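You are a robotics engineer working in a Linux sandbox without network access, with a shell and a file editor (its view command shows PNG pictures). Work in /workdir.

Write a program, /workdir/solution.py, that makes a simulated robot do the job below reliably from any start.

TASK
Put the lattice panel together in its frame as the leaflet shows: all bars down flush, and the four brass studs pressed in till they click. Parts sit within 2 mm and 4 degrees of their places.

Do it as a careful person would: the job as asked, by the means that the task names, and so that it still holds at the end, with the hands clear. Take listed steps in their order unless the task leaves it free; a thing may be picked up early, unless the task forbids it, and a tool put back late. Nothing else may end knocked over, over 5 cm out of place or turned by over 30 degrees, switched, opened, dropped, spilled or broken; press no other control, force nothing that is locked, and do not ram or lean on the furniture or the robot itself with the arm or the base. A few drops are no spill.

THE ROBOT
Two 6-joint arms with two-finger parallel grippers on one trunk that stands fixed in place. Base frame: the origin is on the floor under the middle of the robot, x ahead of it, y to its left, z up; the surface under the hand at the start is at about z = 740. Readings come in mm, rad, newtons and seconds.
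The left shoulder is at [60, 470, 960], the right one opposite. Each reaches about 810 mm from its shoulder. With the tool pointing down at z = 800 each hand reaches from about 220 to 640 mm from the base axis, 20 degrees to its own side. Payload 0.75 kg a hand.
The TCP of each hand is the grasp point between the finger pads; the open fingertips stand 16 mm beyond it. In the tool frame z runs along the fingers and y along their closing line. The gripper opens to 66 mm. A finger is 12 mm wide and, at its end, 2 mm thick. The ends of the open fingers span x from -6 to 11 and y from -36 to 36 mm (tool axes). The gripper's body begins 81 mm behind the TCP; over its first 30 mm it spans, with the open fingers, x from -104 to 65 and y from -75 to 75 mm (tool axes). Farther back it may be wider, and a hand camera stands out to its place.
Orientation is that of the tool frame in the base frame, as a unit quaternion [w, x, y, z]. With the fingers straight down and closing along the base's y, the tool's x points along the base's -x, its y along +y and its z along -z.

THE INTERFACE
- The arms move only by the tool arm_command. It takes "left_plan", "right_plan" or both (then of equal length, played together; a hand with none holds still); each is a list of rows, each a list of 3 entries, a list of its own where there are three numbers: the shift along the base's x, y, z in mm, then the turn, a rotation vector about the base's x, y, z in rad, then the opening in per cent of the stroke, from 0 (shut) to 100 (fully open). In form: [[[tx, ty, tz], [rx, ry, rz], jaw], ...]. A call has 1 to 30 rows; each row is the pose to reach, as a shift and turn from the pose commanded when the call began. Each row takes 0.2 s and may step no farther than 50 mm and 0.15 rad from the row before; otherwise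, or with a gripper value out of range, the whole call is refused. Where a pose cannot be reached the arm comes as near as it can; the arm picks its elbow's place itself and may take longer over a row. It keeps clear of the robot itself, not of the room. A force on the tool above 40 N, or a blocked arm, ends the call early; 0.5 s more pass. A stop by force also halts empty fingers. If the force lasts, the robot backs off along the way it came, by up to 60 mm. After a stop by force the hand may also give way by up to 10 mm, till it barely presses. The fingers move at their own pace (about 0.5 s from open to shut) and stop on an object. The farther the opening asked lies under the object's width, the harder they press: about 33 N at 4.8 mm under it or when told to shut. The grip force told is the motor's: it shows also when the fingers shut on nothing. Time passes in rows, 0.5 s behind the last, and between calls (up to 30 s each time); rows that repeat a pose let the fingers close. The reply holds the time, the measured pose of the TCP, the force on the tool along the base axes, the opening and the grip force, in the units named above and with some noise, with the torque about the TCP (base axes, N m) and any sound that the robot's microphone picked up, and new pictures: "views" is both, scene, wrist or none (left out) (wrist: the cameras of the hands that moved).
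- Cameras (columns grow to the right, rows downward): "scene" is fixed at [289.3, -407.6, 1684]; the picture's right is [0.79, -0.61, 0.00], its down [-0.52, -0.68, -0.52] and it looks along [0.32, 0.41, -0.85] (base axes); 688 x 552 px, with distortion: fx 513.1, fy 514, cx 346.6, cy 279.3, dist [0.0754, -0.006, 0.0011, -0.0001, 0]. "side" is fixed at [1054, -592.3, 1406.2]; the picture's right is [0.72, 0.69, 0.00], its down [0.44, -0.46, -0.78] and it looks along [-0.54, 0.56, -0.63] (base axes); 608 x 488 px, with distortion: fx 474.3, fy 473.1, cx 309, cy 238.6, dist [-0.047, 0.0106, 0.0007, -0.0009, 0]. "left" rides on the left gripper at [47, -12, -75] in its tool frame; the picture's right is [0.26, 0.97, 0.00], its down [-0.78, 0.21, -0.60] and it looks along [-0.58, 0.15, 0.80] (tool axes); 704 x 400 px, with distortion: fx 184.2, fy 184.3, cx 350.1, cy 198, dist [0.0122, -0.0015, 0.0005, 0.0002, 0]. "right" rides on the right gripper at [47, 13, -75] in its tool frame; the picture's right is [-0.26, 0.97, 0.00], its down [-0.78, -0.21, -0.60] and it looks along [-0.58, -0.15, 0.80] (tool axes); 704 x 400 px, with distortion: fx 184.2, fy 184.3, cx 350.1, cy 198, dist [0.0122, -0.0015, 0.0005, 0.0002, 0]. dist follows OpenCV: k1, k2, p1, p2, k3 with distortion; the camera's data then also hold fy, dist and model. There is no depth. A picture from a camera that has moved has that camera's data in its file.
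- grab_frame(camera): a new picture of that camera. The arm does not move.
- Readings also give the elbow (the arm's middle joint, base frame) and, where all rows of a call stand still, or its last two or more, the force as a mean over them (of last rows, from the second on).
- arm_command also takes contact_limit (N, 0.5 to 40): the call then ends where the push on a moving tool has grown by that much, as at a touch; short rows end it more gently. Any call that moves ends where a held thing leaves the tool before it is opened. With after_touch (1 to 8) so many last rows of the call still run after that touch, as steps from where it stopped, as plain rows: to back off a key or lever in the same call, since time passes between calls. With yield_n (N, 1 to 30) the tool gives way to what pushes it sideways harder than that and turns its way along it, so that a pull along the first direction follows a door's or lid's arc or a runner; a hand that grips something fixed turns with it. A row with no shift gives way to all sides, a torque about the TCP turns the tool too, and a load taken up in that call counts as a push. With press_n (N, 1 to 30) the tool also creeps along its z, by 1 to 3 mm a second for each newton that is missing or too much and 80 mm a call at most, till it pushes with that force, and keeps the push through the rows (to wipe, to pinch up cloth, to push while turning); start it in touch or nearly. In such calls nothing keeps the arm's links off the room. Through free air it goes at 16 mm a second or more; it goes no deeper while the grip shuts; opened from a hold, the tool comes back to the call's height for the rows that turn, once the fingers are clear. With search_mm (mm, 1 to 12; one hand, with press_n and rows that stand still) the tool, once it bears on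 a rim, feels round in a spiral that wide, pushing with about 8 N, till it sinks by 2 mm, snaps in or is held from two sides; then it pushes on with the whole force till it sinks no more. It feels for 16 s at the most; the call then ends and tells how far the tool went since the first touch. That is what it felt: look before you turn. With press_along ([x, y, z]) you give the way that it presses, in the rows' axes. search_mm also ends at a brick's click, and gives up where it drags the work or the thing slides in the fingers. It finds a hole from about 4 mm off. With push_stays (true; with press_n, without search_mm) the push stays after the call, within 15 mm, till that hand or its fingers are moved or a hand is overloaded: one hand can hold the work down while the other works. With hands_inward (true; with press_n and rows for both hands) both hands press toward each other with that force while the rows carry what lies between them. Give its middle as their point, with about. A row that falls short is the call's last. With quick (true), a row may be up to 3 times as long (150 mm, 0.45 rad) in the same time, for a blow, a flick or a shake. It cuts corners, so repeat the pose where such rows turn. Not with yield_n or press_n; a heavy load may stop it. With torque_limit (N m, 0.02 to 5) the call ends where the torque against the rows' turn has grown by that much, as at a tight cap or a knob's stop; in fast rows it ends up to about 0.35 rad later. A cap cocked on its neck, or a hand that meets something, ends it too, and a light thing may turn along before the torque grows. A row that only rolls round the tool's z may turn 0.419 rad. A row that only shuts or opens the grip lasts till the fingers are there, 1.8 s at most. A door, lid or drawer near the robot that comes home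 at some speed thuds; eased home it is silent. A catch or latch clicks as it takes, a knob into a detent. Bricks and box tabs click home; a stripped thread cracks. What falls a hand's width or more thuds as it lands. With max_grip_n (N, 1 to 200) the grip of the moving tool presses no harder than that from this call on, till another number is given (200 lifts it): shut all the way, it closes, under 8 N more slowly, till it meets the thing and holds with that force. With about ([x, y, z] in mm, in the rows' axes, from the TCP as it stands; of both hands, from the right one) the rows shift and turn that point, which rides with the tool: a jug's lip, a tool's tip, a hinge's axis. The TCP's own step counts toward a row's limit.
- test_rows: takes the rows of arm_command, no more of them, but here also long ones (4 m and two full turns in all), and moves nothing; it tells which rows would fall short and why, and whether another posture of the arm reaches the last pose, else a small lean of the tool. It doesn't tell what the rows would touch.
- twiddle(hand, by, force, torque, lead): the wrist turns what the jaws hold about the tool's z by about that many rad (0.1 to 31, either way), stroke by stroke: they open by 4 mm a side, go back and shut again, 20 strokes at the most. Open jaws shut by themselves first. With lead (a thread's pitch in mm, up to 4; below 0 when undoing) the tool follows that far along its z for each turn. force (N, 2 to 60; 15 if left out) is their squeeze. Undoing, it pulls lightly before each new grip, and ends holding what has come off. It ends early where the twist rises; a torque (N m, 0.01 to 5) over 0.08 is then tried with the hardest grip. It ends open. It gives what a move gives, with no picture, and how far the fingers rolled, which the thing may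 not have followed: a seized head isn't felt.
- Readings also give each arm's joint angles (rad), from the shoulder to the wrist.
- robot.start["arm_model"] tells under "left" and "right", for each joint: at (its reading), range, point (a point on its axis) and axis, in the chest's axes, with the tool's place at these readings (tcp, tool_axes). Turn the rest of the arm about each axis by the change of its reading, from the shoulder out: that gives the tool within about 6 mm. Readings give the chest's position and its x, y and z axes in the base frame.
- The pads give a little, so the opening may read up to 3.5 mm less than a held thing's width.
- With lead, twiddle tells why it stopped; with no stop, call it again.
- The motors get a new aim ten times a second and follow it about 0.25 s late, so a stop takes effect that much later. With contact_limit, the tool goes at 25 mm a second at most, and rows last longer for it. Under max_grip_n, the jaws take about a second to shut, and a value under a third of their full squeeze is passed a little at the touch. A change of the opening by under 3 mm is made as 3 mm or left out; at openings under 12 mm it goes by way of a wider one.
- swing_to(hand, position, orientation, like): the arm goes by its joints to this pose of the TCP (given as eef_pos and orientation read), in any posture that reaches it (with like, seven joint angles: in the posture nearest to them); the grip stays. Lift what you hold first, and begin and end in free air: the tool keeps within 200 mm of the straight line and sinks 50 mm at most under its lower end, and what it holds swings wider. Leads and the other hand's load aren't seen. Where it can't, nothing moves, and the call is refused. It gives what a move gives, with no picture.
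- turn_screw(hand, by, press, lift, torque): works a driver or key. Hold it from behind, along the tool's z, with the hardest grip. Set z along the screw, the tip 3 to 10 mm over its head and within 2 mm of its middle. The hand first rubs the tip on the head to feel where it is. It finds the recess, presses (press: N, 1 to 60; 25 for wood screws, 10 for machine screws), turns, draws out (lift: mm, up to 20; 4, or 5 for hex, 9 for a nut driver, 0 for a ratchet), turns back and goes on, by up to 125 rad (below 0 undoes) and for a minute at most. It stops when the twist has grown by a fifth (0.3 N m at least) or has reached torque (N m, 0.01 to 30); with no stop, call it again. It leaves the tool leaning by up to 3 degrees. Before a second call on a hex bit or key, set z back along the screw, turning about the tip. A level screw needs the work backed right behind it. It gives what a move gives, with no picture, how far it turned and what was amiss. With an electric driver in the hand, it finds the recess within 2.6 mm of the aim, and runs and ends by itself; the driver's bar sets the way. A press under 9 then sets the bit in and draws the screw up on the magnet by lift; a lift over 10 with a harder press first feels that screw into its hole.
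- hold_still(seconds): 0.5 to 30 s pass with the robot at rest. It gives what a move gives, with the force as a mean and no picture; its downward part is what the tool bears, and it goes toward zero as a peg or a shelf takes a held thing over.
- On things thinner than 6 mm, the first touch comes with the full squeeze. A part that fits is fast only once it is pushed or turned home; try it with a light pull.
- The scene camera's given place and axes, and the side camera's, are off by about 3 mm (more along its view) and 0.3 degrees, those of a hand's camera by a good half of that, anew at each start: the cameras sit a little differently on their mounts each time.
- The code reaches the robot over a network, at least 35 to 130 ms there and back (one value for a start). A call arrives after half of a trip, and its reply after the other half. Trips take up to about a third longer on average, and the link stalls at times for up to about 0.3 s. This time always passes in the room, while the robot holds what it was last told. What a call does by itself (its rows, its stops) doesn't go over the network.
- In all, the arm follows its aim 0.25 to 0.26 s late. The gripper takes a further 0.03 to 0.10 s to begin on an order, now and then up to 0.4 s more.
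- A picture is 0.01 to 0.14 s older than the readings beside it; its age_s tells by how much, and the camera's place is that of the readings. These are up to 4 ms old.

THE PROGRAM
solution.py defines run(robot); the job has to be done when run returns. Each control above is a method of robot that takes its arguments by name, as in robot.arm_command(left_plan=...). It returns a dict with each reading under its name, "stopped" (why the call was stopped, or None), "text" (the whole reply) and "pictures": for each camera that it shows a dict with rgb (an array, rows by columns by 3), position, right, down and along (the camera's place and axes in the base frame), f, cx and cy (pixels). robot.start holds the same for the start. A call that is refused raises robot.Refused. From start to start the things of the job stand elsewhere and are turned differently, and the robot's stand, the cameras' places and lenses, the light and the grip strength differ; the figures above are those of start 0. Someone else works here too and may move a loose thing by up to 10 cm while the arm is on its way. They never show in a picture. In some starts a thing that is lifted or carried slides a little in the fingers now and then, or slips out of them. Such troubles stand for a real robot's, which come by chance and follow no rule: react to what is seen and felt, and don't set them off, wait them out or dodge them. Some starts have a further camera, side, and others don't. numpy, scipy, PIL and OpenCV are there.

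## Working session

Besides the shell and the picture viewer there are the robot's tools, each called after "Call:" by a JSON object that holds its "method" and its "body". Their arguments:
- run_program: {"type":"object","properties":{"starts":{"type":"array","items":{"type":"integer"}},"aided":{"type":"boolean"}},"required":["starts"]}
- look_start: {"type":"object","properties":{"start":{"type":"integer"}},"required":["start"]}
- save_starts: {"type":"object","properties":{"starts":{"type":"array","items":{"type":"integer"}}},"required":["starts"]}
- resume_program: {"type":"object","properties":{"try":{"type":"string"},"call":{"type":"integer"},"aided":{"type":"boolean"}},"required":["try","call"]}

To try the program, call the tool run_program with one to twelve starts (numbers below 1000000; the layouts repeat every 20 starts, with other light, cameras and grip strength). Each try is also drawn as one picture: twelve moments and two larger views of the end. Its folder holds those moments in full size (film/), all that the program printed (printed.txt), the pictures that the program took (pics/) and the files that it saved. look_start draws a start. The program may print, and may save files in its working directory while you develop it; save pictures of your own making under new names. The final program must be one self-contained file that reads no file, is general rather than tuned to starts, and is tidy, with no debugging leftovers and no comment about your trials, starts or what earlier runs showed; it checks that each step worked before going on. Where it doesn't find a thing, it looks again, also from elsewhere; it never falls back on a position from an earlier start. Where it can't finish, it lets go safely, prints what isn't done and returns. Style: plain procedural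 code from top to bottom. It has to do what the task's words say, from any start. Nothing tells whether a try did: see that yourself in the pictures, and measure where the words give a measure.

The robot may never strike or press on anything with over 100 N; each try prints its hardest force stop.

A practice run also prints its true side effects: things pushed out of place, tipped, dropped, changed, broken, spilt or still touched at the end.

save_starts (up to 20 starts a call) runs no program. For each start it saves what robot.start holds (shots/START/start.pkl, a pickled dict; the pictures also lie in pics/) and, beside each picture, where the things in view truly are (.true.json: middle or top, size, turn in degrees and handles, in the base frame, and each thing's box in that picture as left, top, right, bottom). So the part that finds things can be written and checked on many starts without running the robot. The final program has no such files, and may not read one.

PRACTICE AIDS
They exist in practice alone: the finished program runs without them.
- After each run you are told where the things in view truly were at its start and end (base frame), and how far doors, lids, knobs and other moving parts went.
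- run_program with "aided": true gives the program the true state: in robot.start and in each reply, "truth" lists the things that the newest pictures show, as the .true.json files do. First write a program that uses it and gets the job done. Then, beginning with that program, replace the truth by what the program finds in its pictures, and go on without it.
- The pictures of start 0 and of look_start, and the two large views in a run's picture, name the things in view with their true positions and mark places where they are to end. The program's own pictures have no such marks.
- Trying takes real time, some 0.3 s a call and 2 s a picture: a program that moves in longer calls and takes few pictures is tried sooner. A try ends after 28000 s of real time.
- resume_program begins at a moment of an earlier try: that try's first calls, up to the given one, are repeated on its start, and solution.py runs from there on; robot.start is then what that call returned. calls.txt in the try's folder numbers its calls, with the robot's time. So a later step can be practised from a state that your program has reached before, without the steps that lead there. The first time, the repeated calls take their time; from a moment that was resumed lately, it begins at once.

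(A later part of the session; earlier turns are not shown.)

Call:
{"method": "resume_program", "body": {"try": "032_start150", "call": 98}}

```text
start 150: the program ran to its end; ended at 345 s after 66 calls; force stops 0; side effects: none; picture: runs/044_start150/film.png
truly, at the start (base frame, mm): long teak bar middle [578.0, -183.0, 752.0], turned 3.0 degrees; long teak bar middle [596.0, -234.0, 752.0], turned -2.0 degrees; long teak bar middle [592.0, -278.0, 752.0], turned -2.0 degrees; long teak bar middle [482.0, -328.0, 752.0], turned -3.0 degrees; short ash bar middle [380.0, 331.0, 752.0], turned -102.0 degrees; short ash bar middle [482.0, 418.0, 752.0], turned -74.0 degrees; short ash bar middle [567.0, 373.0, 752.0], turned -91.0 degrees; short ash bar middle [608.0, 361.0, 752.0], turned -96.0 degrees; short ash bar middle [667.0, 373.0, 752.0], turned -88.0 degrees; short ash bar middle [740.0, 397.0, 752.0], turned -96.0 degrees; brass stud middle [509.0, -380.0, 758.0], turned -90.0 degrees; brass stud middle [561.0, -380.0, 758.0], turned -90.0 degrees; brass stud middle [613.0, -380.0, 758.0], turned -90.0 degrees; brass stud middle [665.0, -380.0, 758.0], turned -90.0 degrees; lattice frame middle [572.0, 40.0, 752.0], turned -90.0 degrees
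truly, at the end (base frame, mm): long teak bar middle [508.0, 39.0, 752.0], turned 90.0 degrees; long teak bar middle [533.0, -185.0, 752.0], turned -2.0 degrees; long teak bar middle [592.0, -278.0, 752.0], turned -2.0 degrees; long teak bar middle [550.0, 39.0, 752.0], turned -90.0 degrees; short ash bar middle [380.0, 331.0, 752.0], turned -102.0 degrees; short ash bar middle [482.0, 418.0, 752.0], turned -74.0 degrees; short ash bar middle [567.0, 373.0, 752.0], turned -91.0 degrees; short ash bar middle [608.0, 361.0, 752.0], turned -96.0 degrees; short ash bar middle [667.0, 373.0, 752.0], turned -88.0 degrees; short ash bar middle [740.0, 397.0, 752.0], turned -96.0 degrees; brass stud middle [509.0, -380.0, 758.0], turned -90.0 degrees; brass stud middle [561.0, -380.0, 758.0], turned -90.0 degrees; brass stud middle [613.0, -380.0, 758.0], turned -90.0 degrees; brass stud middle [665.0, -380.0, 758.0], turned -90.0 degrees; lattice frame middle [571.0, 39.0, 752.0], turned -90.0 degrees; leaflet middle [848.0, 54.0, 873.0], turned -90.0 degrees
True
  survey 98 - 100 missing [0, 0, 0] gone  new 
TAKE call 100 t 223 long [552.8  37.4 757.8] left k=-2 L=25 w=14 head -90 lean 23 roll -0 strain 0.2
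  align True shift 0 cross 100/116
  took True 13.2
  TO [553.   37.3] roll 0 head -90 lean 25 roll 0 True strain 0.2
  grip turn 0.004 (all 0.004) slide [-0.2  0.2  0.1] x -0.8 y [1.2 0.1] z [37. 35.]
  moved True x -6.5 y [-0.3 -1.1] z [24.4  0.2]
  moved True x 1.5 y [-2.9 -1.5] z [23.9  4.5]
  moved True x 1.8 y [-1.7  0.8] z [2.8 6.3]
  moved True x 1.5 y [ 0.3 -0.2] z [0.  0.7]
  grip turn 0.001 (all 0.006) slide [ 0.2 -0.1 -0.2] x 0.0 y [ 0.2 -0.4] z [0.1 0.2]
  lowered True call 119
  survey 119 - 121 missing [0, 0, 0] gone  new 
TAKE call 121 t 264 long [553.   37.3 752. ] left k=-2 L=20 w=14 head -90 lean 20 roll 0 strain 0.2
  align True shift 0 cross 134/156
  took True 13.2
  TO [553.   37.3] roll 0 head -90 lean 20 roll 0 True strain 0.2
  grip turn 0.001 (all 0.001) slide [ 0.  -0.2  0.1] x 0.5 y [-0.2  0.2] z [37.7 37.2]
  moved True x -6.6 y [-0.  -0.3] z [24.4  0.3]
  moved True x 1.1 y [-2.3 -0.4] z [23.8  4.7]
  moved True x 0.9 y [-1.2  2.2] z [1.2 5. ]
  moved True x 1.2 y [-0.1  0.1] z [0.6 0.7]
  grip turn -0.015 (all -0.014) slide [ 0.5 -0.3 -0.2] x 0.1 y [ 0.1 -0. ] z [0.1 4.6]
  lowered True call 141
  survey 141 - 143 missing [0, 0, 0] gone  new 
TAKE call 143 t 306 long [553.   37.3 752. ] left k=-2 L=20 w=14 head -90 lean 20 roll 0 strain 0.2
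  align True shift 0 cross 135/156
  took True 13.2
  TO [553.   37.3] roll 0 head -90 lean 20 roll 0 True strain 0.2
  grip turn 0.007 (all 0.004) slide [-0.3 -0.3 -0.1] x 1.0 y [-0.7 -1.4] z [40.3 38.6]
  moved True x -5.4 y [-0.6  0.4] z [24.5  0.6]
  moved True x 1.1 y [-1.3  1.5] z [23.6  4.2]
  moved True x 1.3 y [-0.6  2.9] z [3.8 7.4]
  moved True x 0.6 y [0.5 1. ] z [0.1 1. ]
  grip turn 0.003 (all 0.007) slide [ 0.2 -0.3 -0.2] x -0.2 y [ 0.3 -0.2] z [0.1 0. ]
  lowered True call 162
  finish call 162 [553.   37.3]
  heights [0.3 0.1]
  home
```

```bash
cd /workdir && ls && cat mk.sh && cat exp22.py && wc -l src/*.py
```

```text
an1.py
an10.py
an11.py
an12.py
an13.py
an14.py
an15.py
an16.py
an17.py
an2.py
an22.py
an23.py
an24.py
an25.py
an26.py
an27.py
an28.py
an29.py
an3.py
an30.py
an31.py
an4.py
an5.py
an6.py
an7.py
an8.py
an9.py
bak
crop.py
dev.py
devtail.py
e1.py
e2.py
e3.py
ed.py
exp1.py
exp10.py
exp11.py
exp12.py
exp13.py
exp2.py
exp20.py
exp21.py
exp22.py
exp23.py
exp23x.py
exp25.py
exp25x.py
exp26.py
exp26x.py
exp27.py
exp28.py
exp28x.py
exp3.py
exp4.py
exp5.py
exp6.py
exp7.py
exp8.py
exp9.py
kin.py
lib0.py
lib1.py
lint.py
mk.sh
mont.py
ov.py
pics
rs.sh
runs
shots
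solution.py
src
stair.npy
start0
summ.py
t1.py
t10.py
t11.py
t12.py
t13.py
t14.py
t15.py
t16.py
t17.py
t18.py
t19.py
t19b.py
t2.py
t20.py
t21.py
t22.py
t23.py
t24.py
t25.py
t26.py
t27.py
t28.py
t29.py
t2b.sh
t3.py
t30.py
t31.py
t32.py
t33.py
t34.py
t35.py
t36.py
t4.py
t5.py
t6.py
t7.py
t8.py
t9.py
tv.sh
#!/bin/sh
cat /workdir/src/[0-8]*.py /workdir/devtail.py /workdir/$1 > /workdir/solution.py && python3 -m pyflakes /workdir/solution.py 2>/dev/null | head; python3 -c "import ast;ast.parse(open('/workdir/solution.py').read())"
RESUME=None
def wrap(name,pre=None,post=None):
    f=globals()[name]
    def g(*a,**k):
        if pre: pre(*a,**k)
        r=f(*a,**k)
        if post: post(r,*a,**k)
        return r
    globals()[name]=g
G={}
def angles(T):
    h=np.arctan2(-T[0,1],T[1,1]);z=turn(-UP*h)@T[:3,2];return 'head %.0f lean %.0f roll %.0f'%tuple(np.degrees([h,np.arcsin(z[0]),np.arcsin(T[2,1])]))
def save_state(arms,things,*a):
    n=arms[0]['robot'].n
    A=[{k:v for k,v in a.items() if k not in('robot','reply')} for a in arms]
    _pickle.dump((A,plain(things),n),open('state_%03d.pkl'%n,'wb'))
def pre_take(arm,things,part,hold):
    tr('TAKE call',arm['robot'].n,'t %.0f'%arm['robot'].t,part['kind'],part['pose'][:3,3],arm['hand'],'k=%d L=%.0f w=%.0f'%(round(hold['pads'][0]/42),np.degrees(np.arccos(-hold['pose'][2,2].clip(-1,1))),hold['width']),angles(part['pose']@hold['take']),'strain %.1f'%strain(arm,part['pose']@hold['take'],[t for t in things if t is not part],hold['opening']));FOCUS.update(part=part,place=part['pose'])
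wrap('take',pre_take,lambda r,arm,things,part,hold:tr('  took',r,arm['gap']))
def pre_lower(arm,things,part,place,last):
    tr('  TO',place[:2,3],'roll %.0f'%np.degrees(np.arccos(place[2,2].clip(-1,1))),angles(place@part['hold']['pose']),last,'strain %.1f'%strain(arm,raised(place,RELEASE)@inverse(part['grip']),[t for t in things if t is not part],part['hold']['width']+7));FOCUS.update(part=part,place=place)
wrap('lower_into',pre_lower,lambda r,arm,*a:tr('  lowered',r,'call',arm['robot'].n) if r else tr('  LOWER FAILED call',arm['robot'].n,arm['gap']))
def names(things): return ' '.join('%s(%.0f,%.0f,%.0f%s)'%(t['kind'][:2],*t['pose'][:2,3],np.degrees(yaw_of(t['pose'])),'' if t['pose'][2,2]>.9999 and (t['pose'][2,3]<753 or t['kind'] in('stud','holder')) else ' Z%.0f PITCH %.0f ROLL %.0f m%.2f'%(t['pose'][2,3],np.degrees(np.arcsin(t['pose'][2,0])),np.degrees(np.arctan2(t['pose'][2,1],t['pose'][2,2])),t.get('match',0))) for t in things)
def pre_survey(arms,things): G['arms']=arms;FOCUS.clear();save_state(arms,things);G['before']=list(things);G['n']=arms[0]['robot'].n
def post_survey(r,arms,things):
    new=[t for t in things if not any(t is u for u in G['before'])];old=[t for t in G['before'] if not any(t is u for u in things)];miss=[missing(things,k) for k in COUNTS]
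    tr('SURVEY call' if new or old or any(miss) else '  survey',G['n'],'-',arms[0]['robot'].n,'missing',miss,'gone',names(old),'new',names(new))
wrap('survey',pre_survey,post_survey)
wrap('look_round',lambda arms,things:tr('LOOK ROUND',arms[0]['robot'].n),lambda r,arms,things:tr('  missing',[missing(things,k) for k in COUNTS]))
def post_stud(s,camera,things,spot,*a):
    tr('FOUND STUD',s['pose'][:3,3],'tilt %.0f yaw %.0f m %.2f/%d'%(np.degrees(np.arccos(s['pose'][2,2].clip(-1,1))),np.degrees(yaw_of(s['pose'])),s['match'],s['seen'])) if s else tr('NO STUD at',spot)
wrap('stud_near',None,post_stud)
_align=align
def align(camera,things,bar):
    p=bar['pose'];r=_align(camera,things,bar);e=cross_edges(camera,things,bar,bar['pose']);d=(inverse(p)@bar['pose'])[0,3]
    tr('  ALIGN' if abs(d)>.1 or not r else '  align',r,'shift %.0f cross %.0f/%d'%(d,*e));return r
wrap('comes_free',None,lambda r,arm:None if r else tr('  STUCK'))
wrap('set_aside',lambda *a:tr('SET ASIDE'))
def pre_finish(arms,things,part,slot): save_state(arms,things);FOCUS.update(part=part,place=slot);tr('  finish call',arms[0]['robot'].n,slot[:2,3])
for f in ('finish_bar','finish_stud'): wrap(f,pre_finish,lambda r,*a:tr('  home' if r else '  NOT HOME'))
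wrap('inspect',None,lambda r,*a:tr('  heights',r))
wrap('press',lambda arm,goal,f,**k:tr('  PRESS',arm['hand'],apply(goal,UP*TIP)))
wrap('forget',lambda things,part:tr('  FORGET',names([part])))
wrap('travel',None,lambda r,*a,**k:None if r else tr('  TRAVEL FAILED'))
wrap('dip',lambda arm,bar,slot,sway:tr('  DIP AGAIN',sway) if abs(sway)>.02 else None)
GAPS=[]
wrap('take_reading',None,lambda r,arm,reply:GAPS.append((getattr(arm['robot'],'n',0),arm['hand'],arm['gap'],reply.get('t'))))
_run=run
def run(robot):
    robot=Rec(robot)
    try:
        if not RESUME: return _run(robot)
        arms,things,robot.n=_pickle.load(open('/workdir/runs/%s/state_%03d.pkl'%RESUME,'rb'));G['arms']=arms
        for a in arms: a['robot']=robot;a.setdefault('clicks',0)
        for kind,slot in steps_of(things):
            if not any(t['state']=='home' and length(t['pose'][:3,3]-slot[:3,3])<5 for t in things) and not fill(arms,things,kind,slot): tr('GAVE UP');break
        make_way(arms,things)
    finally: save_all();_pickle.dump(GAPS,open('gaps.pkl','wb'));tr('END call',robot.n,'t %.0f'%robot.t,'cpu %.0f'%_time.process_time())
   69 src/00_head.py
  108 src/10_shapes.py
  226 src/20_vision.py
  223 src/30_arms.py
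  117 src/40_look.py
  307 src/50_plan.py
  286 src/55_find.py
  210 src/60_bars.py
  128 src/70_studs.py
  111 src/80_main.py
 1785 total
```

```bash
cd /workdir && cat src/00_head.py src/10_shapes.py src/20_vision.py
```

```text
"""Assemble the lattice panel: long bars, short bars, then the four studs.

Lengths are in mm, angles in rad unless a name or comment says degrees. A pose is
a 4 x 4 matrix in the base frame.
"""
from contextlib import suppress
from itertools import product

import cv2
import numpy as np
from scipy.spatial import ConvexHull
from scipy.spatial.transform import Rotation

HANDS = ("left", "right")
X, Y, UP = np.eye(3)


# ---------------------------------------------------------------- poses

def turn(vector):
    return Rotation.from_rotvec(vector).as_matrix()


def turn_vector(matrix):
    return Rotation.from_matrix(matrix).as_rotvec()


def pose_of(position, axes=np.eye(3)):
    pose = np.eye(4)
    pose[:3, :3], pose[:3, 3] = axes, position
    return pose


def flat_pose(x, y, z, yaw):
    return pose_of([x, y, z], turn(UP * yaw))


def inverse(pose):
    return pose_of(-pose[:3, :3].T @ pose[:3, 3], pose[:3, :3].T)


def apply(pose, points):
    return np.asarray(points, float) @ pose[:3, :3].T + pose[:3, 3]


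def nudged(pose, step):
    """The pose shifted by step[:3] and turned about its own origin by step[3:]."""
    return pose_of(pose[:3, 3] + step[:3], turn(step[3:]) @ pose[:3, :3])


def turned_about(pose, point, vector):
    return pose_of(point, turn(vector)) @ pose_of(-point) @ pose


def raised(pose, height):
    return pose_of(pose[:3, 3] + UP * height, pose[:3, :3])


def difference(goal, pose):
    """The step that nudges pose onto goal."""
    return np.r_[goal[:3, 3] - pose[:3, 3], turn_vector(goal[:3, :3] @ pose[:3, :3].T)]


def yaw_of(pose):
    return np.arctan2(pose[1, 0], pose[0, 0])


def length(vector):
    return float(np.linalg.norm(vector))


# ---------------------------------------------------------------- the parts

TABLE_Z = 740.0
PITCH = 42.0                    # from one bar of the lattice to the next
HEIGHT, WIDTH = 24.0, 14.0      # section of a bar
NOTCH, CHAMFER = 14.4, 1.5
TOOTH = PITCH - NOTCH           # what stands between two notches
RAIL, TENON = 26.0, 12.0
LONG_PLACES = PITCH * (np.arange(4) - 1.5)
SHORT_PLACES = PITCH * (np.arange(6) - 2.5)
INNER = np.array([140.0, 98.0])     # half the frame's opening
HEAD_RADIUS, HEAD_HEIGHT, PIN_RADIUS, PIN_LENGTH = 10.3, 14.0, 3.0, 14.0
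STUD_TILT = 62.5                # degrees from upright of a stud that lies on its rim and its pin
PROUD = 2.0                     # how high a stud stands in its hole before it is pressed
HOLDER_HEIGHT, HOLDER_PLACES = 18.0, 52.0 * (np.arange(4) - 1.5)

# Brightness of an upturned face against the table's, and how far the colour leans to red.
LOOKS = {"table": (1.0, 0.0), "frame": (0.8, 0.3), "teak": (1.0, 0.38), "ash": (1.7, 0.2),
         "brass": (1.0, 0.65), "pine": (1.2, 0.3)}


def block(xs, ys, zs):
    return np.array([[x, y, z] for x in xs for y in ys for z in zs], float)


def tooth(x0, x1, ys, root, tip, chamfers=(CHAMFER, CHAMFER)):
    """A block between two notches; the edges of its tip that face them are chamfered."""
    back = np.sign(root - tip)
    outline = [(x0, root), (x1, root), (x0, tip + back * chamfers[0]), (x0 + chamfers[0], tip),
               (x1, tip + back * chamfers[1]), (x1 - chamfers[1], tip)]
    return np.array([[x, y, z] for x, z in outline for y in ys], float)


def teeth(places, end, ys, root, tip, end_chamfer=0.0):
    starts, stops = np.r_[-end, places + NOTCH / 2], np.r_[places - NOTCH / 2, end]
    return [tooth(a, b, ys, root, tip, (end_chamfer if a == -end else CHAMFER, end_chamfer if b == end else CHAMFER))
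            for a, b in zip(starts, stops)]


def lathe(outline, sides=20):
    angles = np.arange(sides) * 2 * np.pi / sides
    return np.array([[r * np.cos(a), r * np.sin(a), z] for r, z in outline for a in angles])


def shape_of(pieces, material, spacing=1.5):
    """A union of convex pieces: their planes for ray casting, and points along their edges."""
    planes, edges = [], []
    for corners in pieces:
        hull = ConvexHull(corners)
        planes.append(np.unique(hull.equations.round(6), axis=0))
        for i, neighbours in enumerate(hull.neighbors):
            for k, j in enumerate(neighbours):
                n, m = hull.equations[i, :3], hull.equations[j, :3]
                if i < j and n @ m < 0.9999:
                    a, b = corners[np.delete(hull.simplices[i], k)]
                    span = length(b - a)
                    count = max(1, int(span / spacing))
                    edges += [np.r_[a + (b - a) * (s + 0.5) / count, (b - a) / span, n, m, span / count]
                              for s in range(count)]
    most = max(len(p) for p in planes)
    edges = np.array(edges)
    return {"planes": np.array([np.resize(p, (most, 4)) for p in planes]), "material": material,
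            "low": np.array([p.min(0) for p in pieces]), "high": np.array([p.max(0) for p in pieces]),
            "points": edges[:, :3], "tangents": edges[:, 3:6], "faces": edges[:, 6:12].reshape(-1, 2, 3),
            "spans": edges[:, 12], "lottery": np.arange(len(edges)) * 0.618034 % 1}


def frame_shape():
    """The frame's x runs along the long bars; its origin is at half its height."""
    pieces, h = [], HEIGHT / 2
    for axis, places in ((0, SHORT_PLACES), (1, LONG_PLACES)):
        along, out = INNER[axis], INNER[1 - axis]
        ends = (-along - RAIL * (axis == 0), along + RAIL * (axis == 0))
        rail = [block(ends, (out + TENON + 0.3, out + RAIL), (-h, h)), block(ends, (out, out + TENON + 0.3), (-h, 0))]
        rail += teeth(places, ends[1], (out, out + TENON + 0.3), 0, h)
        for side in (1, -1):
            pieces += [(p * [1, side, 1])[:, [axis, 1 - axis, 2]] for p in rail]
    return shape_of(pieces, "frame")


def long_bar_shape():
    ys, h = (-WIDTH / 2, WIDTH / 2), HEIGHT / 2
    spine = tooth(0.3 - INNER[0], INNER[0] - 0.3, ys, 0, -h)
    return shape_of([spine] + teeth(SHORT_PLACES, INNER[0] + TENON, ys, 0, h), "teak")


def short_bar_shape():
    ys, h, end = (-WIDTH / 2, WIDTH / 2), HEIGHT / 2, INNER[1] + TENON
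    spine = block((-end, end), ys, (0, h))
    return shape_of([spine] + teeth(LONG_PLACES, INNER[1] - 0.3, ys, 0, -h, CHAMFER), "ash")


def stud_shape():
    """The stud's origin is the middle of its head's underside."""
    head = lathe([(HEAD_RADIUS, 0)] + [(HEAD_RADIUS * r, HEAD_HEIGHT - 4.5 * r * r) for r in (1, 0.7, 0.25)])
    pin = lathe([(PIN_RADIUS, 0), (PIN_RADIUS, 2 - PIN_LENGTH), (PIN_RADIUS - 1, -PIN_LENGTH)])
    return shape_of([head, pin], "brass", 0.8)


SHAPES = {"frame": frame_shape(), "long": long_bar_shape(), "short": short_bar_shape(), "stud": stud_shape(),
          "holder": shape_of([block((-100, 100), (-18, 18), (-HOLDER_HEIGHT, 0))], "pine")}

# One shut finger in the tool's axes: blade, knuckle and root.
FINGER = [np.vstack([block((-4, 7), (0, 2), (17,)), block((-23, 22), (6, 26), (-52,))]),
          lathe([(12, 6), (12, 26)], 12)[:, [0, 2, 1]] + [15, 0, -47],
          block((-22, 20), (6, 25), (-50, -68, -81))]


# ---------------------------------------------------------------- cameras and model fitting

def camera_of(picture):
    """A picture's camera, with its image in colours relative to the table's."""
    axes = np.array([picture["right"], picture["down"], picture["along"]], float).T
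    rgb = cv2.GaussianBlur(picture["rgb"].astype(np.float32), (0, 0), 0.6)
    total = rgb.sum(2)
    grey = (np.ptp(rgb, axis=2) < 0.12 * total) & (total > 0.6 * np.percentile(total, 60)) & (rgb.max(2) < 245)
    table = np.median(rgb[grey], axis=0) if grey.sum() > 500 else np.full(3, 130.0)
    return {"pose": pose_of(picture["position"], Rotation.from_matrix(axes).as_matrix()),
            "focal": np.array([picture["f"], picture.get("fy", picture["f"])]),
            "centre": np.array([picture["cx"], picture["cy"]]), "dist": picture.get("dist", np.zeros(5)),
            "image": (rgb / table).astype(np.float32), "glare": 235 / table, "hidden": np.zeros(rgb.shape[:2], bool)}


def project(camera, points):
    """Pixels of points that are given in the camera's own axes."""
    depth = np.maximum(points[..., 2], 1e-3)
    x, y = np.clip(points[..., 0] / depth, -2.6, 2.6), np.clip(points[..., 1] / depth, -2.6, 2.6)
    k1, k2, p1, p2, k3 = camera["dist"]
    r2 = x * x + y * y
    radial = 1 + r2 * (k1 + r2 * (k2 + r2 * k3))
    u = x * radial + 2 * p1 * x * y + p2 * (r2 + 2 * x * x)
    v = y * radial + p1 * (r2 + 2 * y * y) + 2 * p2 * x * y
    return np.stack([u, v], -1) * camera["focal"] + camera["centre"]


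def in_view(camera, pixels):
    """Which of the pixels lie in the picture and are not hidden by the robot."""
    rows, columns = camera["hidden"].shape
    u, v = pixels[..., 0].round().astype(int), pixels[..., 1].round().astype(int)
    inside = (u > 2) & (u < columns - 3) & (v > 2) & (v < rows - 3)
    return inside & ~camera["hidden"][v.clip(0, rows - 1), u.clip(0, columns - 1)]


def hide(camera, points, margin):
    """Mark the outline of a convex thing as hiding what lies behind it."""
    points = apply(inverse(camera["pose"]), points)
    points = points[points[:, 2] > 3]
    if len(points) > 2:
        mask = np.zeros(camera["hidden"].shape, np.uint8)
        outline = cv2.convexHull(project(camera, points).round().astype(np.int32))
        cv2.fillConvexPoly(mask, outline, 1)
        cv2.polylines(mask, [outline], True, 1, 2 * margin)
        camera["hidden"] |= mask > 0


def hide_fingers(camera, tool, opening):
    for piece in FINGER:
        for side in (1, -1):
            hide(camera, apply(tool, (piece + [0, opening / 2, 0]) * [1, side, 1]), 4)


def sample(image, pixels):
    pixels = pixels.astype(np.float32)
    return cv2.remap(image, pixels[..., 0], pixels[..., 1], cv2.INTER_LINEAR, borderMode=cv2.BORDER_REPLICATE)


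def tone(rgb):
    """Log brightness and (weighted) redness of colours that are relative to the table's."""
    redness = (rgb[..., 0] - rgb[..., 2]) / (rgb[..., 0] + rgb[..., 2] + 0.08)
    return np.stack([np.log(rgb.mean(-1) + 0.04), 2.5 * redness], -1)


def cast(origin, rays, things):
    """For each ray: how far it gets, the thing it meets (-1: the table) and that face's normal."""
    far = np.where(rays[:, 2] < -1e-6, (TABLE_Z - origin[2]) / np.minimum(rays[:, 2], -1e-6), 1e6)
    met, normals = np.full(len(rays), -1), np.tile(UP, (len(rays), 1))
    for index, thing in enumerate(things):
        shape, axes = SHAPES[thing["kind"]], thing["pose"][:3, :3]
        start, way = apply(inverse(thing["pose"]), origin), rays @ axes + 1e-9
        a, b = (shape["low"].min(0) - start) / way, (shape["high"].max(0) - start) / way
        near = np.flatnonzero(np.minimum(a, b).max(1).clip(0) < np.maximum(a, b).min(1))
        a, b = (shape["low"] - start) / way[near, None], (shape["high"] - start) / way[near, None]
        ray, piece = np.nonzero(np.minimum(a, b).max(2).clip(0) < np.maximum(a, b).min(2))
        ray, planes = near[ray], shape["planes"][piece]
        slope = np.einsum("nkj,nj->nk", planes[..., :3], way[ray]) + 1e-12
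        crossing = -(planes[..., :3] @ start + planes[..., 3]) / slope
        entries = np.where(slope < 0, crossing, -np.inf)
        entry = entries.max(1)
        hit = np.flatnonzero((entry > 0) & (entry < np.where(slope > 0, crossing, np.inf).min(1)) & (entry < far[ray]))
        hit = hit[np.argsort(-entry[hit])]
        far[ray[hit]], met[ray[hit]] = entry[hit], index
        normals[ray[hit]] = planes[hit, entries[hit].argmax(1), :3] @ axes.T
    return far, met, normals


def expected_tone(things, met, normals):
    """The tones that the faces which some rays have met should have."""
    looks = np.array([LOOKS[SHAPES[t["kind"]]["material"]] for t in things] + [LOOKS["table"]])[met]
    shade = np.where(looks[:, 1] > 0.6, 0.9, 0.42 + 0.58 * normals[:, 2].clip(0) ** 1.5)
    return np.stack([np.log(looks[:, 0] * shade + 0.04), 2.5 * looks[:, 1]], -1)


def edge_points(camera, things, gap=4.0):
    """Points on the edges that the camera should see, with the change of tone across each."""
    eye, to_camera = camera["pose"][:3, 3], inverse(camera["pose"])
    found = [np.zeros((0, 9))]
    for index, thing in enumerate(things):
        if thing.get("unsure") or thing.get("backdrop"):
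            continue
        shape, placed = SHAPES[thing["kind"]], to_camera @ thing["pose"]
        points = apply(placed, shape["points"])
        facing = np.einsum("nkj,nj->nk", shape["faces"] @ placed[:3, :3].T, points) < 0
        crease = (shape["faces"][:, 0] * shape["faces"][:, 1]).sum(1) < 0.8
        keep = np.flatnonzero((points[:, 2] > 12) & ((facing[:, 0] != facing[:, 1]) | (facing[:, 0] & crease)))
        pixels = project(camera, points[keep])
        along = project(camera, points[keep] + 0.1 * shape["tangents"][keep] @ placed[:3, :3].T) - pixels
        size = np.linalg.norm(along, axis=1) + 1e-9
        ok = in_view(camera, pixels) & (shape["lottery"][keep] * gap < 10 * size * shape["spans"][keep])
        across = along[:, ::-1] * [-1, 1] / size[:, None]
        found.append(np.c_[np.full(len(keep), index), shape["points"][keep], points[keep], across][ok])
    found = np.vstack(found)
    owner, points, across = found[:, 0].astype(int), found[:, 4:7], found[:, 7:9]
    aside = np.c_[across / camera["focal"], np.zeros(len(found))] * points[:, 2:]
    rays = np.vstack([points, points - aside, points + aside]) @ camera["pose"][:3, :3].T
    far, met, normals = cast(eye, rays, things)
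    tones = expected_tone(things, met, normals).reshape(3, -1, 2)
    step, met = tones[2] - tones[1], met.reshape(3, -1)
    unsure = np.array([bool(t.get("unsure")) for t in things] + [False])
    ok = (far[:len(found)] > 1 - 0.4 / np.linalg.norm(points, axis=1)) & (np.linalg.norm(step, axis=1) > 0.25)
    ok &= ((met[1] == owner) | (met[2] == owner)) & ~unsure[met[1]] & ~unsure[met[2]]
    return {"owner": owner[ok], "local": found[ok, 1:4], "across": across[ok], "step": step[ok], "tones": tones[1:, ok]}


def edge_profiles(camera, edges, pixels, reach):
    """How well each pixel across each edge point looks like that edge, and where its steepest spot is."""
    offsets = np.arange(-reach - 3, reach + 4)
    across = edges["across"][:, None]
    line = pixels[:, None] + offsets[None, :, None] * across
    rgb = sum(sample(camera["image"], line + k * across[..., ::-1] * [-1, 1]) for k in (-1, 0, 1)) / 3
    slope = np.linalg.norm(rgb[:, 2:] - rgb[:, :-2], axis=2)
    before, here, after = slope[:, 1:-3], slope[:, 2:-2], slope[:, 3:-1]
    tones = tone(rgb)
    change = (tones[:, 5:-1] + tones[:, 4:-2] - tones[:, 2:-4] - tones[:, 1:-5]) / 2
    size = np.linalg.norm(change, axis=2) + 1e-6
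    wanted = np.linalg.norm(edges["step"], axis=1)[:, None]
    agreement = np.einsum("nsj,nj->ns", change, edges["step"]) / size / wanted
    score = ((agreement - 0.3) / 0.5).clip(0, 1) * (size / (0.45 * wanted)).clip(0, 1) ** 2
    score *= (here >= before) & (here > after) & in_view(camera, line[:, 3:-3])
    exact = offsets[3:-3] + 0.5 * (after - before) / np.maximum(2 * here - before - after, 1e-6)
    return score, exact


def edge_pixels(camera, things, edges):
    """The edge points in the picture, in the camera's axes, and from their things' origins."""
    poses = np.array([t["pose"] for t in things])[edges["owner"]]
    levers = np.einsum("nij,nj->ni", poses[:, :3, :3], edges["local"])
    points = apply(inverse(camera["pose"]), levers + poses[:, :3, 3])
    return project(camera, points), points, levers


def fit(camera, things, spread, reaches=(14, 10, 7, 5, 3, 2, 2)):
    """Move the camera and the things till their edges lie on the picture's.

    spread is a 6 x k matrix whose columns are the likely errors of the camera's pose; a thing's own
    "spread" is the same for it. Each thing gets "seen" (edge points in view) and "match" (the share
    of them that the picture bears out).
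    """
    movers = [camera] + things
    bases = [spread] + [t.get("spread", np.zeros((6, 0))) for t in things]
    first = np.cumsum([0] + [b.shape[1] for b in bases])
    state, stiffness = np.zeros(first[-1]), np.eye(first[-1])
    for reach in reaches:
        edges = edge_points(camera, things, 4.0 if reach < 6 else 7.0)
        owner = edges["owner"]
        if len(owner) == 0:
            break
        start = edge_pixels(camera, things, edges)[0]
        score, exact = edge_profiles(camera, edges, start, reach + 1)
        for width in np.array([0.7, 0.5, 0.35, 0.3]) * reach:
            pixels, points, levers = edge_pixels(camera, things, edges)
            misses = exact - ((pixels - start) * edges["across"]).sum(1)[:, None]
            weights = score * np.exp(-0.5 * (misses / width) ** 2)
            rows, best = np.arange(len(owner)), weights.argmax(1)
            miss, weight = misses[rows, best], weights[rows, best] / (2.0 * width) ** 2
            pull = edges["across"] * camera["focal"] / points[:, 2:]
            pull = np.c_[pull, -(pull * points[:, :2]).sum(1) / points[:, 2]] @ camera["pose"][:3, :3].T
            rays = points @ camera["pose"][:3, :3].T
            jacobian = np.zeros((len(owner), first[-1]))
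            jacobian[:, :first[1]] = -np.c_[pull, np.cross(rays, pull)] @ spread
            for index in range(len(things)):
                mine, columns = owner == index, slice(first[index + 1], first[index + 2])
                jacobian[mine, columns] = np.c_[pull[mine], np.cross(levers[mine], pull[mine])] @ bases[index + 1]
            stiffness = jacobian.T @ (jacobian * weight[:, None]) + np.eye(first[-1])
            change = np.linalg.solve(stiffness, jacobian.T @ (weight * miss) - state)
            state += change
            for mover, basis, a, b in zip(movers, bases, first, first[1:]):
                mover["pose"] = nudged(mover["pose"], basis @ change[a:b])
    covariance = np.linalg.inv(stiffness)
    good = np.zeros(0, bool) if len(owner) == 0 else (np.abs(miss) < 1.0) & (score[rows, best] > 0.3)
    for index, (mover, basis, a, b) in enumerate(zip(movers, bases, first, first[1:])):
        mine = (owner == index - 1) if index else np.ones(len(owner), bool)
        mover["seen"], mover["match"] = int(mine.sum()), good[mine].sum() / max(mine.sum(), 1)
        mover["doubt"] = basis @ covariance[a:b, a:b] @ basis.T


def best_steps(camera, things, mover, spread, count=3):
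    """Nudges of the camera or of one thing, out of many within the spread, that suit the picture best."""
    edges = edge_points(camera, things, 6.0)
    mine = np.flatnonzero([mover is camera or mover is things[i] for i in edges["owner"]])
    if len(mine) < 8:
        return [np.zeros(6)]
    edges = {key: edges[key][mine[::1 + len(mine) // 260]] for key in ("owner", "local", "across", "step")}
    _, points, levers = edge_pixels(camera, things, edges)
    axes, dice = camera["pose"][:3, :3], np.random.default_rng(0)
    levers = points @ axes.T if mover is camera else levers
    tones, wanted = tone(camera["image"]), edges["step"] / (edges["step"] ** 2).sum(1)[:, None]
    tries = dice.normal(size=(2400, spread.shape[1]))
    for blur, scatter in ((2.5, 0.3), (2.0, 0.15), (1.3, 0.07), (1.0, 0.0)):
        steps = tries @ spread.T * (-1 if mover is camera else 1)
        moved = points + (steps[:, None, :3] + np.cross(steps[:, None, 3:], levers)) @ axes
        pixels, soft = project(camera, moved), cv2.GaussianBlur(tones, (0, 0), blur)
        aside = 1.3 * blur * edges["across"]
        change = sample(soft, pixels + aside) - sample(soft, pixels - aside)
        scores = np.where(in_view(camera, pixels), (change * wanted).sum(2).clip(-0.2, 0.6), 0.1).mean(1)
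        tries = tries[np.argsort(0.002 * (tries ** 2).sum(1) - scores)]
        if scatter:
            tries = np.repeat(tries[:50], 20, axis=0) + scatter * dice.normal(size=(1000, spread.shape[1]))
    chosen = [tries[0]]
    for candidate in tries[:500]:
        if len(chosen) < count and min(length(candidate - c) for c in chosen) > 0.8:
            chosen.append(candidate)
    return [spread @ c for c in chosen]
```

```bash
cd /workdir && cat src/30_arms.py src/40_look.py
```

```text
# ---------------------------------------------------------------- the arms

STROKE = 66.0
TOUCH = np.zeros(3)             # the force of a move that may end against something
TIP = 17.0                      # from the TCP to the fingertips
FRICTION = np.array([5.0, 16.0, 8.5, 3.0, 2.5, 5.0]) * 1e-3    # how far an aim must lead its joint to move it
SAG = np.array([0.0, 4.6, 2.8, 8.0, 7.0, 0.0]) * 1e-5         # rad for each mm of lever
STIFFNESS = np.array([43.0, 265.0, 227.0, 10.4, 37.0, 10.4]) * 1e3     # N mm for each rad

# Likely errors of the readings: of each joint, then (shift and turn) of the shoulder's place, of the
# camera on its mount, and what is left over at one spot. An arm's "errors" are learnt from its pictures.
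ERROR_SIZES = np.r_[0.02, 0.012, 0.015, 0.05, 0.015, 0.05,
                    10.0, 10.0, 4.0, np.repeat([0.006, 2.0, 0.004, 0.5, 0.0025], 3)]


def arm_of(robot, hand):
    """An arm's model, its latest readings and what has been learnt about it."""
    model, chest = robot.start["arm_model"][hand], np.array(robot.start["chest position"])
    used = np.flatnonzero(np.any(model["axis"], axis=1))
    axes = np.array(model["axis"])[used]
    arm = {"robot": robot, "hand": hand, "used": used,
           "at": np.array(model["at"])[used], "range": np.array(model["range"])[used],
           "axes": axes / np.linalg.norm(axes, axis=1)[:, None], "points": np.array(model["point"])[used] + chest,
           "tool": pose_of(model["tcp"] + chest, Rotation.from_matrix(np.transpose(model["tool_axes"])).as_matrix()),
           "good looks": 0, "clicks": 0, "opening": STROKE,
           "lag": np.zeros(6), "errors": np.zeros(24), "doubt": np.diag(ERROR_SIZES ** 2)}
    arm["forearm"] = length(arm["tool"][:3, 3] - arm["points"][4])
    take_reading(arm, robot.start)
    arm["mount"] = inverse(arm["read"]) @ camera_of(robot.start["pictures"][hand])["pose"]
    return arm


def forward(arm, joints):
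    """The tool's pose by the arm's model, and each joint's axis and place."""
    pose, axes, places = np.eye(4), np.zeros((6, 3)), np.zeros((6, 3))
    for i, spin in enumerate(turn(arm["axes"] * (joints - arm["at"])[:, None])):
        point = arm["points"][i]
        axes[i], places[i] = pose[:3, :3] @ arm["axes"][i], apply(pose, point)
        pose = pose @ pose_of(point - spin @ point, spin)
    return pose @ arm["tool"], axes, places


def jacobian_of(arm, joints):
    pose, axes, places = forward(arm, joints)
    return pose, np.vstack([np.cross(axes, pose[:3, 3] - places).T, axes.T])


def carried(offset):
    """Turns a nudge about one point into the same nudge about a point that lies offset from it."""
    matrix = np.eye(6)
    matrix[:3, 3:] = np.cross(np.eye(3), offset).T
    return matrix


def drift(arm, pose):
    """The part of the tool's error that does not come from the joints' readings."""
    return carried(pose[:3, 3] - arm["points"][1]) @ arm["errors"][6:12] + arm["errors"][18:]


def tool_pose(arm, joints=None):
    """Where the tool truly is at these readings (or at the latest)."""
    pose = forward(arm, (arm["joints"] if joints is None else joints) + arm["errors"][:6])[0]
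    return nudged(pose, drift(arm, pose))


def damped_step(jacobian, miss, damping):
    return np.linalg.solve(jacobian.T @ jacobian + damping * np.eye(6), jacobian.T @ miss)


def solve(arm, goal):
    """The readings at which the tool is truly at the goal, elbow up; None if it is out of reach."""
    pose = nudged(goal, -drift(arm, goal))
    shoulder, elbow, wrist = arm["points"][[1, 2, 4]]
    upper, lower = length(elbow - shoulder), length(wrist - elbow)
    ray = pose[:3, 3] - pose[:3, 2] * arm["forearm"] - shoulder
    if not 200 < length(ray) < upper + lower - 2:
        return None
    joints = arm["at"].copy()
    for sign, span in ((-1, wrist - shoulder), (1, ray)):
        reach = length(span)
        rise = np.arcsin(span[2] / reach) + np.arccos((upper ** 2 + reach ** 2 - lower ** 2) / (2 * upper * reach))
        bend = np.arccos((reach ** 2 - upper ** 2 - lower ** 2) / (2 * upper * lower))
        joints[:3] += sign * np.array([np.arctan2(span[1], span[0]) * arm["axes"][0, 2], -rise, bend])
    joints[3:] = 0
    rest = forward(arm, joints)[0][:3, :3].T @ pose[:3, :3]
    joints[3:] = (np.arctan2(rest[1, 2], rest[0, 2]), np.arccos(rest[2, 2].clip(-1, 1)),
                  np.arctan2(rest[2, 1], -rest[2, 0]))
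    joints[[3, 5]] *= arm["axes"][0, 2]
    reached, jacobian = jacobian_of(arm, joints)
    joints += damped_step(jacobian, difference(pose, reached), 1e-4) - arm["errors"][:6]
    inside = np.all((joints > arm["range"][:, 0] + 0.04) & (joints < arm["range"][:, 1] - 0.04))
    return joints if inside else None


def sag(arm, joints):
    """How far each joint comes to rest beyond its aim."""
    pose, axes, places = forward(arm, joints)
    weight_at = 0.75 * places[4] + 0.25 * pose[:3, 3]
    return -SAG * np.cross(axes, weight_at - places)[:, 2] + arm["lag"]


def effort(arm, joints, force):
    """How far the aims must lie beyond the joints for the fingertips to push with this force."""
    pose, axes, places = forward(arm, joints)
    return np.cross(axes, apply(pose, UP * TIP) - places) @ force / STIFFNESS


def take_reading(arm, reply):
    """Note the readings; the joints' are refined by the tool's pose, which is told more finely."""
    w, x, y, z = reply[arm["hand"] + "_orientation"]
    arm["read"] = pose_of(reply[arm["hand"] + "_eef_pos"], Rotation.from_quat([x, y, z, w]).as_matrix())
    joints = np.array(reply[arm["hand"] + "_joint angles"])[arm["used"]]
    pose, jacobian = jacobian_of(arm, joints)
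    weights = np.array([3.0, 3.0, 3.0, 800.0, 800.0, 800.0])
    arm["joints"] = joints + damped_step(jacobian * weights[:, None], weights * difference(arm["read"], pose), 1e6)
    arm["gap"], arm["force"] = reply[arm["hand"] + "_opening"], np.array(reply[arm["hand"] + "_contact_force"])


def take_control(arm):
    """Give the arm an aim that is known, where it stands: rows are told from the last aim."""
    arm["aim"] = arm["joints"] - sag(arm, arm["joints"])
    pose, like = forward(arm, arm["aim"])[0], np.zeros(7)
    like[arm["used"]] = arm["aim"]
    x, y, z, w = Rotation.from_matrix(pose[:3, :3]).as_quat()
    with suppress(arm["robot"].Refused):
        take_reading(arm, arm["robot"].swing_to(hand=arm["hand"], position=pose[:3, 3].tolist(),
                                                orientation=[w, x, y, z], like=like.tolist()))


def rows_between(arm, start, goal, speed):
    """Joint angles on the way from start to goal, no more than one row's step apart."""
    marks = [forward(arm, start + (goal - start) * share)[0] for share in (0, 0.5, 1)]
    step = 2 * np.max([np.abs(difference(a, b)) for a, b in zip(marks, marks[1:])], axis=0)
    count = int(np.ceil(max(length(step[:3]) / speed, length(step[3:]) / (0.003 * max(speed, 36)), 0.01)))
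    return list(start + (goal - start) * np.arange(1, count + 1)[:, None] / count)


def send(arm, aims, opening=None):
    """Play joint aims, one a row. Tells whether they were played to the end."""
    aims = sum((rows_between(arm, a, b, 47) for a, b in zip([arm["aim"]] + aims, aims)), [])
    arm["opening"] = arm["opening"] if opening is None else opening
    for first in range(0, len(aims), 30):
        start, part = forward(arm, arm["aim"])[0], aims[first:first + 30]
        steps = [difference(forward(arm, aim)[0], start) for aim in part]
        rows = [[step[:3].tolist(), step[3:].tolist(), 100 * arm["opening"] / STROKE] for step in steps]
        try:
            reply = arm["robot"].arm_command(**{arm["hand"] + "_plan": rows})
        except arm["robot"].Refused:
            return False
        take_reading(arm, reply)
        arm["aim"] = part[-1].copy()
        arm["clicks"] += any(word in str(reply.get("heard")) for word in ("snap", "click"))
        if reply["stopped"] or any("out of reach" in key for key in reply):
            take_control(arm)
            return False
    return True


def drive(arm, path, speed=36.0, opening=None, force=None):
    """Take the joints along a path, leading each by its friction, and end with that lead taken off.

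    A force is given where something may be touched. Moves in free air teach the arm its lag.
    """
    aims, here, lead = [], arm["joints"], np.zeros(6)
    push = 0 if force is None else effort(arm, path[-1], force)
    for goal in path:
        lead = (lead + 4 * (goal - here)).clip(-FRICTION, FRICTION)
        aims += [joints - sag(arm, joints) + lead + push for joints in rows_between(arm, here, goal, speed)]
        here = goal
    played = send(arm, aims + [aims[-1], here - sag(arm, here) + push], opening)
    if played and force is None:
        arm["lag"] += 0.15 * (arm["joints"] - here).clip(-0.01, 0.01)
    return played


def path_between(arm, start, goal):
    """Joint angles that take the wrist along a straight line while the tool turns evenly; None if there are none."""
    wrists = [pose[:3, 3] - pose[:3, 2] * arm["forearm"] for pose in (start, goal)]
    spin = difference(goal, start)[3:]
    count = int(np.ceil(max(length(wrists[1] - wrists[0]) / 70, length(spin) / 0.22, 0.01)))
    path = []
    for share in np.arange(1, count + 1) / count:
        wrist, axes = wrists[0] + (wrists[1] - wrists[0]) * share, turn(spin * share) @ start[:3, :3]
        path.append(solve(arm, pose_of(wrist + axes[:, 2] * arm["forearm"], axes)))
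        if path[-1] is None:
            return None
    return path


def path_through(arm, goals):
    """Joint angles from where the arm is through the goals; None if one is out of reach or a joint would jump."""
    path = [arm["joints"]]
    for start, goal in zip([tool_pose(arm)] + goals, goals):
        leg = path_between(arm, start, goal)
        if leg is None:
            return None
        path += leg
    return path[1:] if np.abs(np.diff(path, axis=0)).max() < 1.2 else None


def move(arm, *goals, **options):
    """Take the tool through the goals on straight lines. Tells whether it went all the way."""
    path = path_through(arm, list(goals))
    return path is not None and drive(arm, path, **options)


def settle(arm, goal, place, limits, reach=0.0, **options):
    """Correct the tool toward its goal. Tells whether it is near enough.

    The miss is judged at the two points that lie reach from place along its x, by limits along its axes.
    """
    ends, joints = apply(place, [[reach, 0, 0], [-reach, 0, 0]]), solve(arm, goal)
    for tries_left in range(5, -1, -1):
        miss = (apply(tool_pose(arm) @ inverse(goal), ends) - ends) @ place[:3, :3]
        if np.all(np.abs(miss) < limits) or joints is None or not tries_left:
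            return np.all(np.abs(miss) < 2 * np.array(limits))
        drive(arm, [joints], **options)


def grip(arm, opening):
    return send(arm, [arm["aim"]] * 2, opening)


# ---------------------------------------------------------------- looking

def without(things, part):
    return [thing for thing in things if thing is not part]


def of_kind(things, kind):
    return [thing for thing in things if thing["kind"] == kind]


def spread_in(axes, sizes):
    """Likely shifts along these axes and turns about them, as the columns of a matrix."""
    return (np.kron(np.eye(2), axes) * sizes)[:, np.flatnonzero(sizes)]


LYING_STUD = spread_in(np.eye(3), (3, 3, 0, 0, 0, 0.25))


def spread_of(thing):
    """The ways in which a thing may lie off its believed pose."""
    if thing["kind"] == "stud" and not upright(thing["pose"]):
        return LYING_STUD
    sizes = {"loose": (3, 3, 3, 0, 0.02, 0.015) if perched(thing) else (3, 3, 0, 0, 0, 0.015),
             "home": (0.4, 0.4, 0, 0, 0, 0.002)}
    return spread_in(turn(UP * yaw_of(thing["pose"])), sizes.get(thing["state"], np.zeros(6)))


def look(arm, things):
    """Take a picture with the arm's camera; learn from it where the arm and the things in view are."""
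    camera = camera_of(arm["robot"].grab_frame(camera=arm["hand"])["pictures"][arm["hand"]])
    errors, doubt = arm["errors"], arm["doubt"]
    errors[18:], doubt[18:], doubt[:, 18:] = 0, 0, 0
    doubt[18:, 18:] = np.diag(ERROR_SIZES[18:] ** 2)
    tool = tool_pose(arm)
    camera["pose"] = expected = tool @ nudged(arm["mount"], errors[12:18])
    hide_fingers(camera, tool, arm["gap"])
    at_camera = carried(expected[:3, 3] - tool[:3, 3])
    effect = np.hstack([at_camera @ jacobian_of(arm, arm["joints"] + errors[:6])[1],
                        carried(expected[:3, 3] - arm["points"][1]), np.kron(np.eye(2), tool[:3, :3]), at_camera])
    prior = effect @ doubt @ effect.T
    spread = np.linalg.cholesky(prior)
    for thing in things:
        thing.update(spread=spread_of(thing), unsure=thing["state"] == "held", seen=0, match=0.0)
        if thing["unsure"]:
            thing["pose"] = tool @ thing["grip"]
    best, well_known = None, np.trace(prior[3:, 3:]) < 0.012 ** 2
    for step in [np.zeros(6)] if well_known else best_steps(camera, things, camera, spread):
        trial = dict(camera, pose=nudged(expected, step)), [dict(thing) for thing in things]
        fit(*trial, spread, (10, 7, 5, 3, 2, 2))
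        best = trial if best is None or trial[0]["match"] > best[0]["match"] else best
        if best[0]["match"] > 0.6:
            break
    camera, found = best
    if camera["match"] > 0.45:
        gain = doubt @ effect.T @ np.linalg.inv(prior)
        errors += gain @ difference(camera["pose"], expected)
        doubt += gain @ (camera["doubt"] - prior) @ gain.T
        arm["good looks"] += 1
    else:
        camera["pose"] = expected
    for thing, now in zip(things, found):
        thing.update(seen=now["seen"], match=now["match"])
        if camera["match"] > 0.45 and now["seen"] > 15 and now["match"] > 0.45:
            thing["pose"] = now["pose"]
    return camera


def support(thing):
    """How strongly the last picture spoke for a thing's pose, from 0 to 1."""
    return thing["match"] * thing["seen"] / (thing["seen"] + 20)


def refit(camera, things, thing, guesses, spread, reaches=(7, 5, 3, 2, 2)):
    """A copy of the thing, fitted to the picture from the best of the guessed poses."""
    backdrop = [dict(other, backdrop=True, spread=np.zeros((6, 0))) for other in without(things, thing)]
    trials = [dict(thing, pose=guess, spread=spread, unsure=False) for guess in guesses]
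    for trial in trials:
        fit(dict(camera), [trial] + backdrop, np.zeros((6, 0)), reaches)
    return max(trials, key=support)


def make_sure(camera, things, part):
    """Search round a part's believed pose if the picture did not bear that out. Tells whether it is seen."""
    if part["match"] < 0.5 or camera["match"] <= 0.45:
        spread, alone = 2.5 * spread_of(part), [dict(thing, backdrop=thing is not part) for thing in things]
        steps = best_steps(camera, alone, next(thing for thing in alone if not thing["backdrop"]), spread)
        found = refit(camera, things, part, [nudged(part["pose"], step) for step in steps], spread)
        if found["seen"] > 15 and found["match"] > max(0.5, part["match"] + 0.15):
            part.update(pose=found["pose"], seen=found["seen"], match=found["match"])
    return part["seen"] > 15 and part["match"] > 0.45


def cross_edges(camera, things, bar, pose):
    """Of the points on a bar's ends and notches at this pose: how many the picture bears out, and how many it shows."""
    trial = [dict(bar, pose=pose)] + [dict(thing, backdrop=True) for thing in without(things, bar)]
    edges = edge_points(camera, trial, 2.0)
    if len(edges["owner"]) == 0:
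        return 0, 0
    pixels = edge_pixels(camera, trial, edges)[0]
    motion = edge_pixels(camera, trial, dict(edges, local=edges["local"] + X))[0] - pixels
    crossing = np.abs((motion * edges["across"]).sum(1))
    score, exact = edge_profiles(camera, edges, pixels, 3)
    score = (score * (np.abs(exact) < 1 + crossing[:, None])).max(1)[crossing > 0.3 * np.linalg.norm(motion, axis=1)]
    return score.sum(), len(score)


def align(camera, things, bar):
    """Shift a bar along itself if its ends and notches then suit the picture clearly better. Tells whether they do."""
    def merit(pose):
        return np.dot(cross_edges(camera, things, bar, pose), (1, -0.3))

    best = max((bar["pose"] @ pose_of(X * shift) for shift in range(-100, 101, 2)), key=merit)
    if merit(best) > max(merit(bar["pose"]) + 8, 2):
        bar["pose"] = refit(camera, things, bar, [best], spread_of(bar))["pose"]
    return merit(bar["pose"]) > 0 or cross_edges(camera, things, bar, bar["pose"])[1] < 18
```

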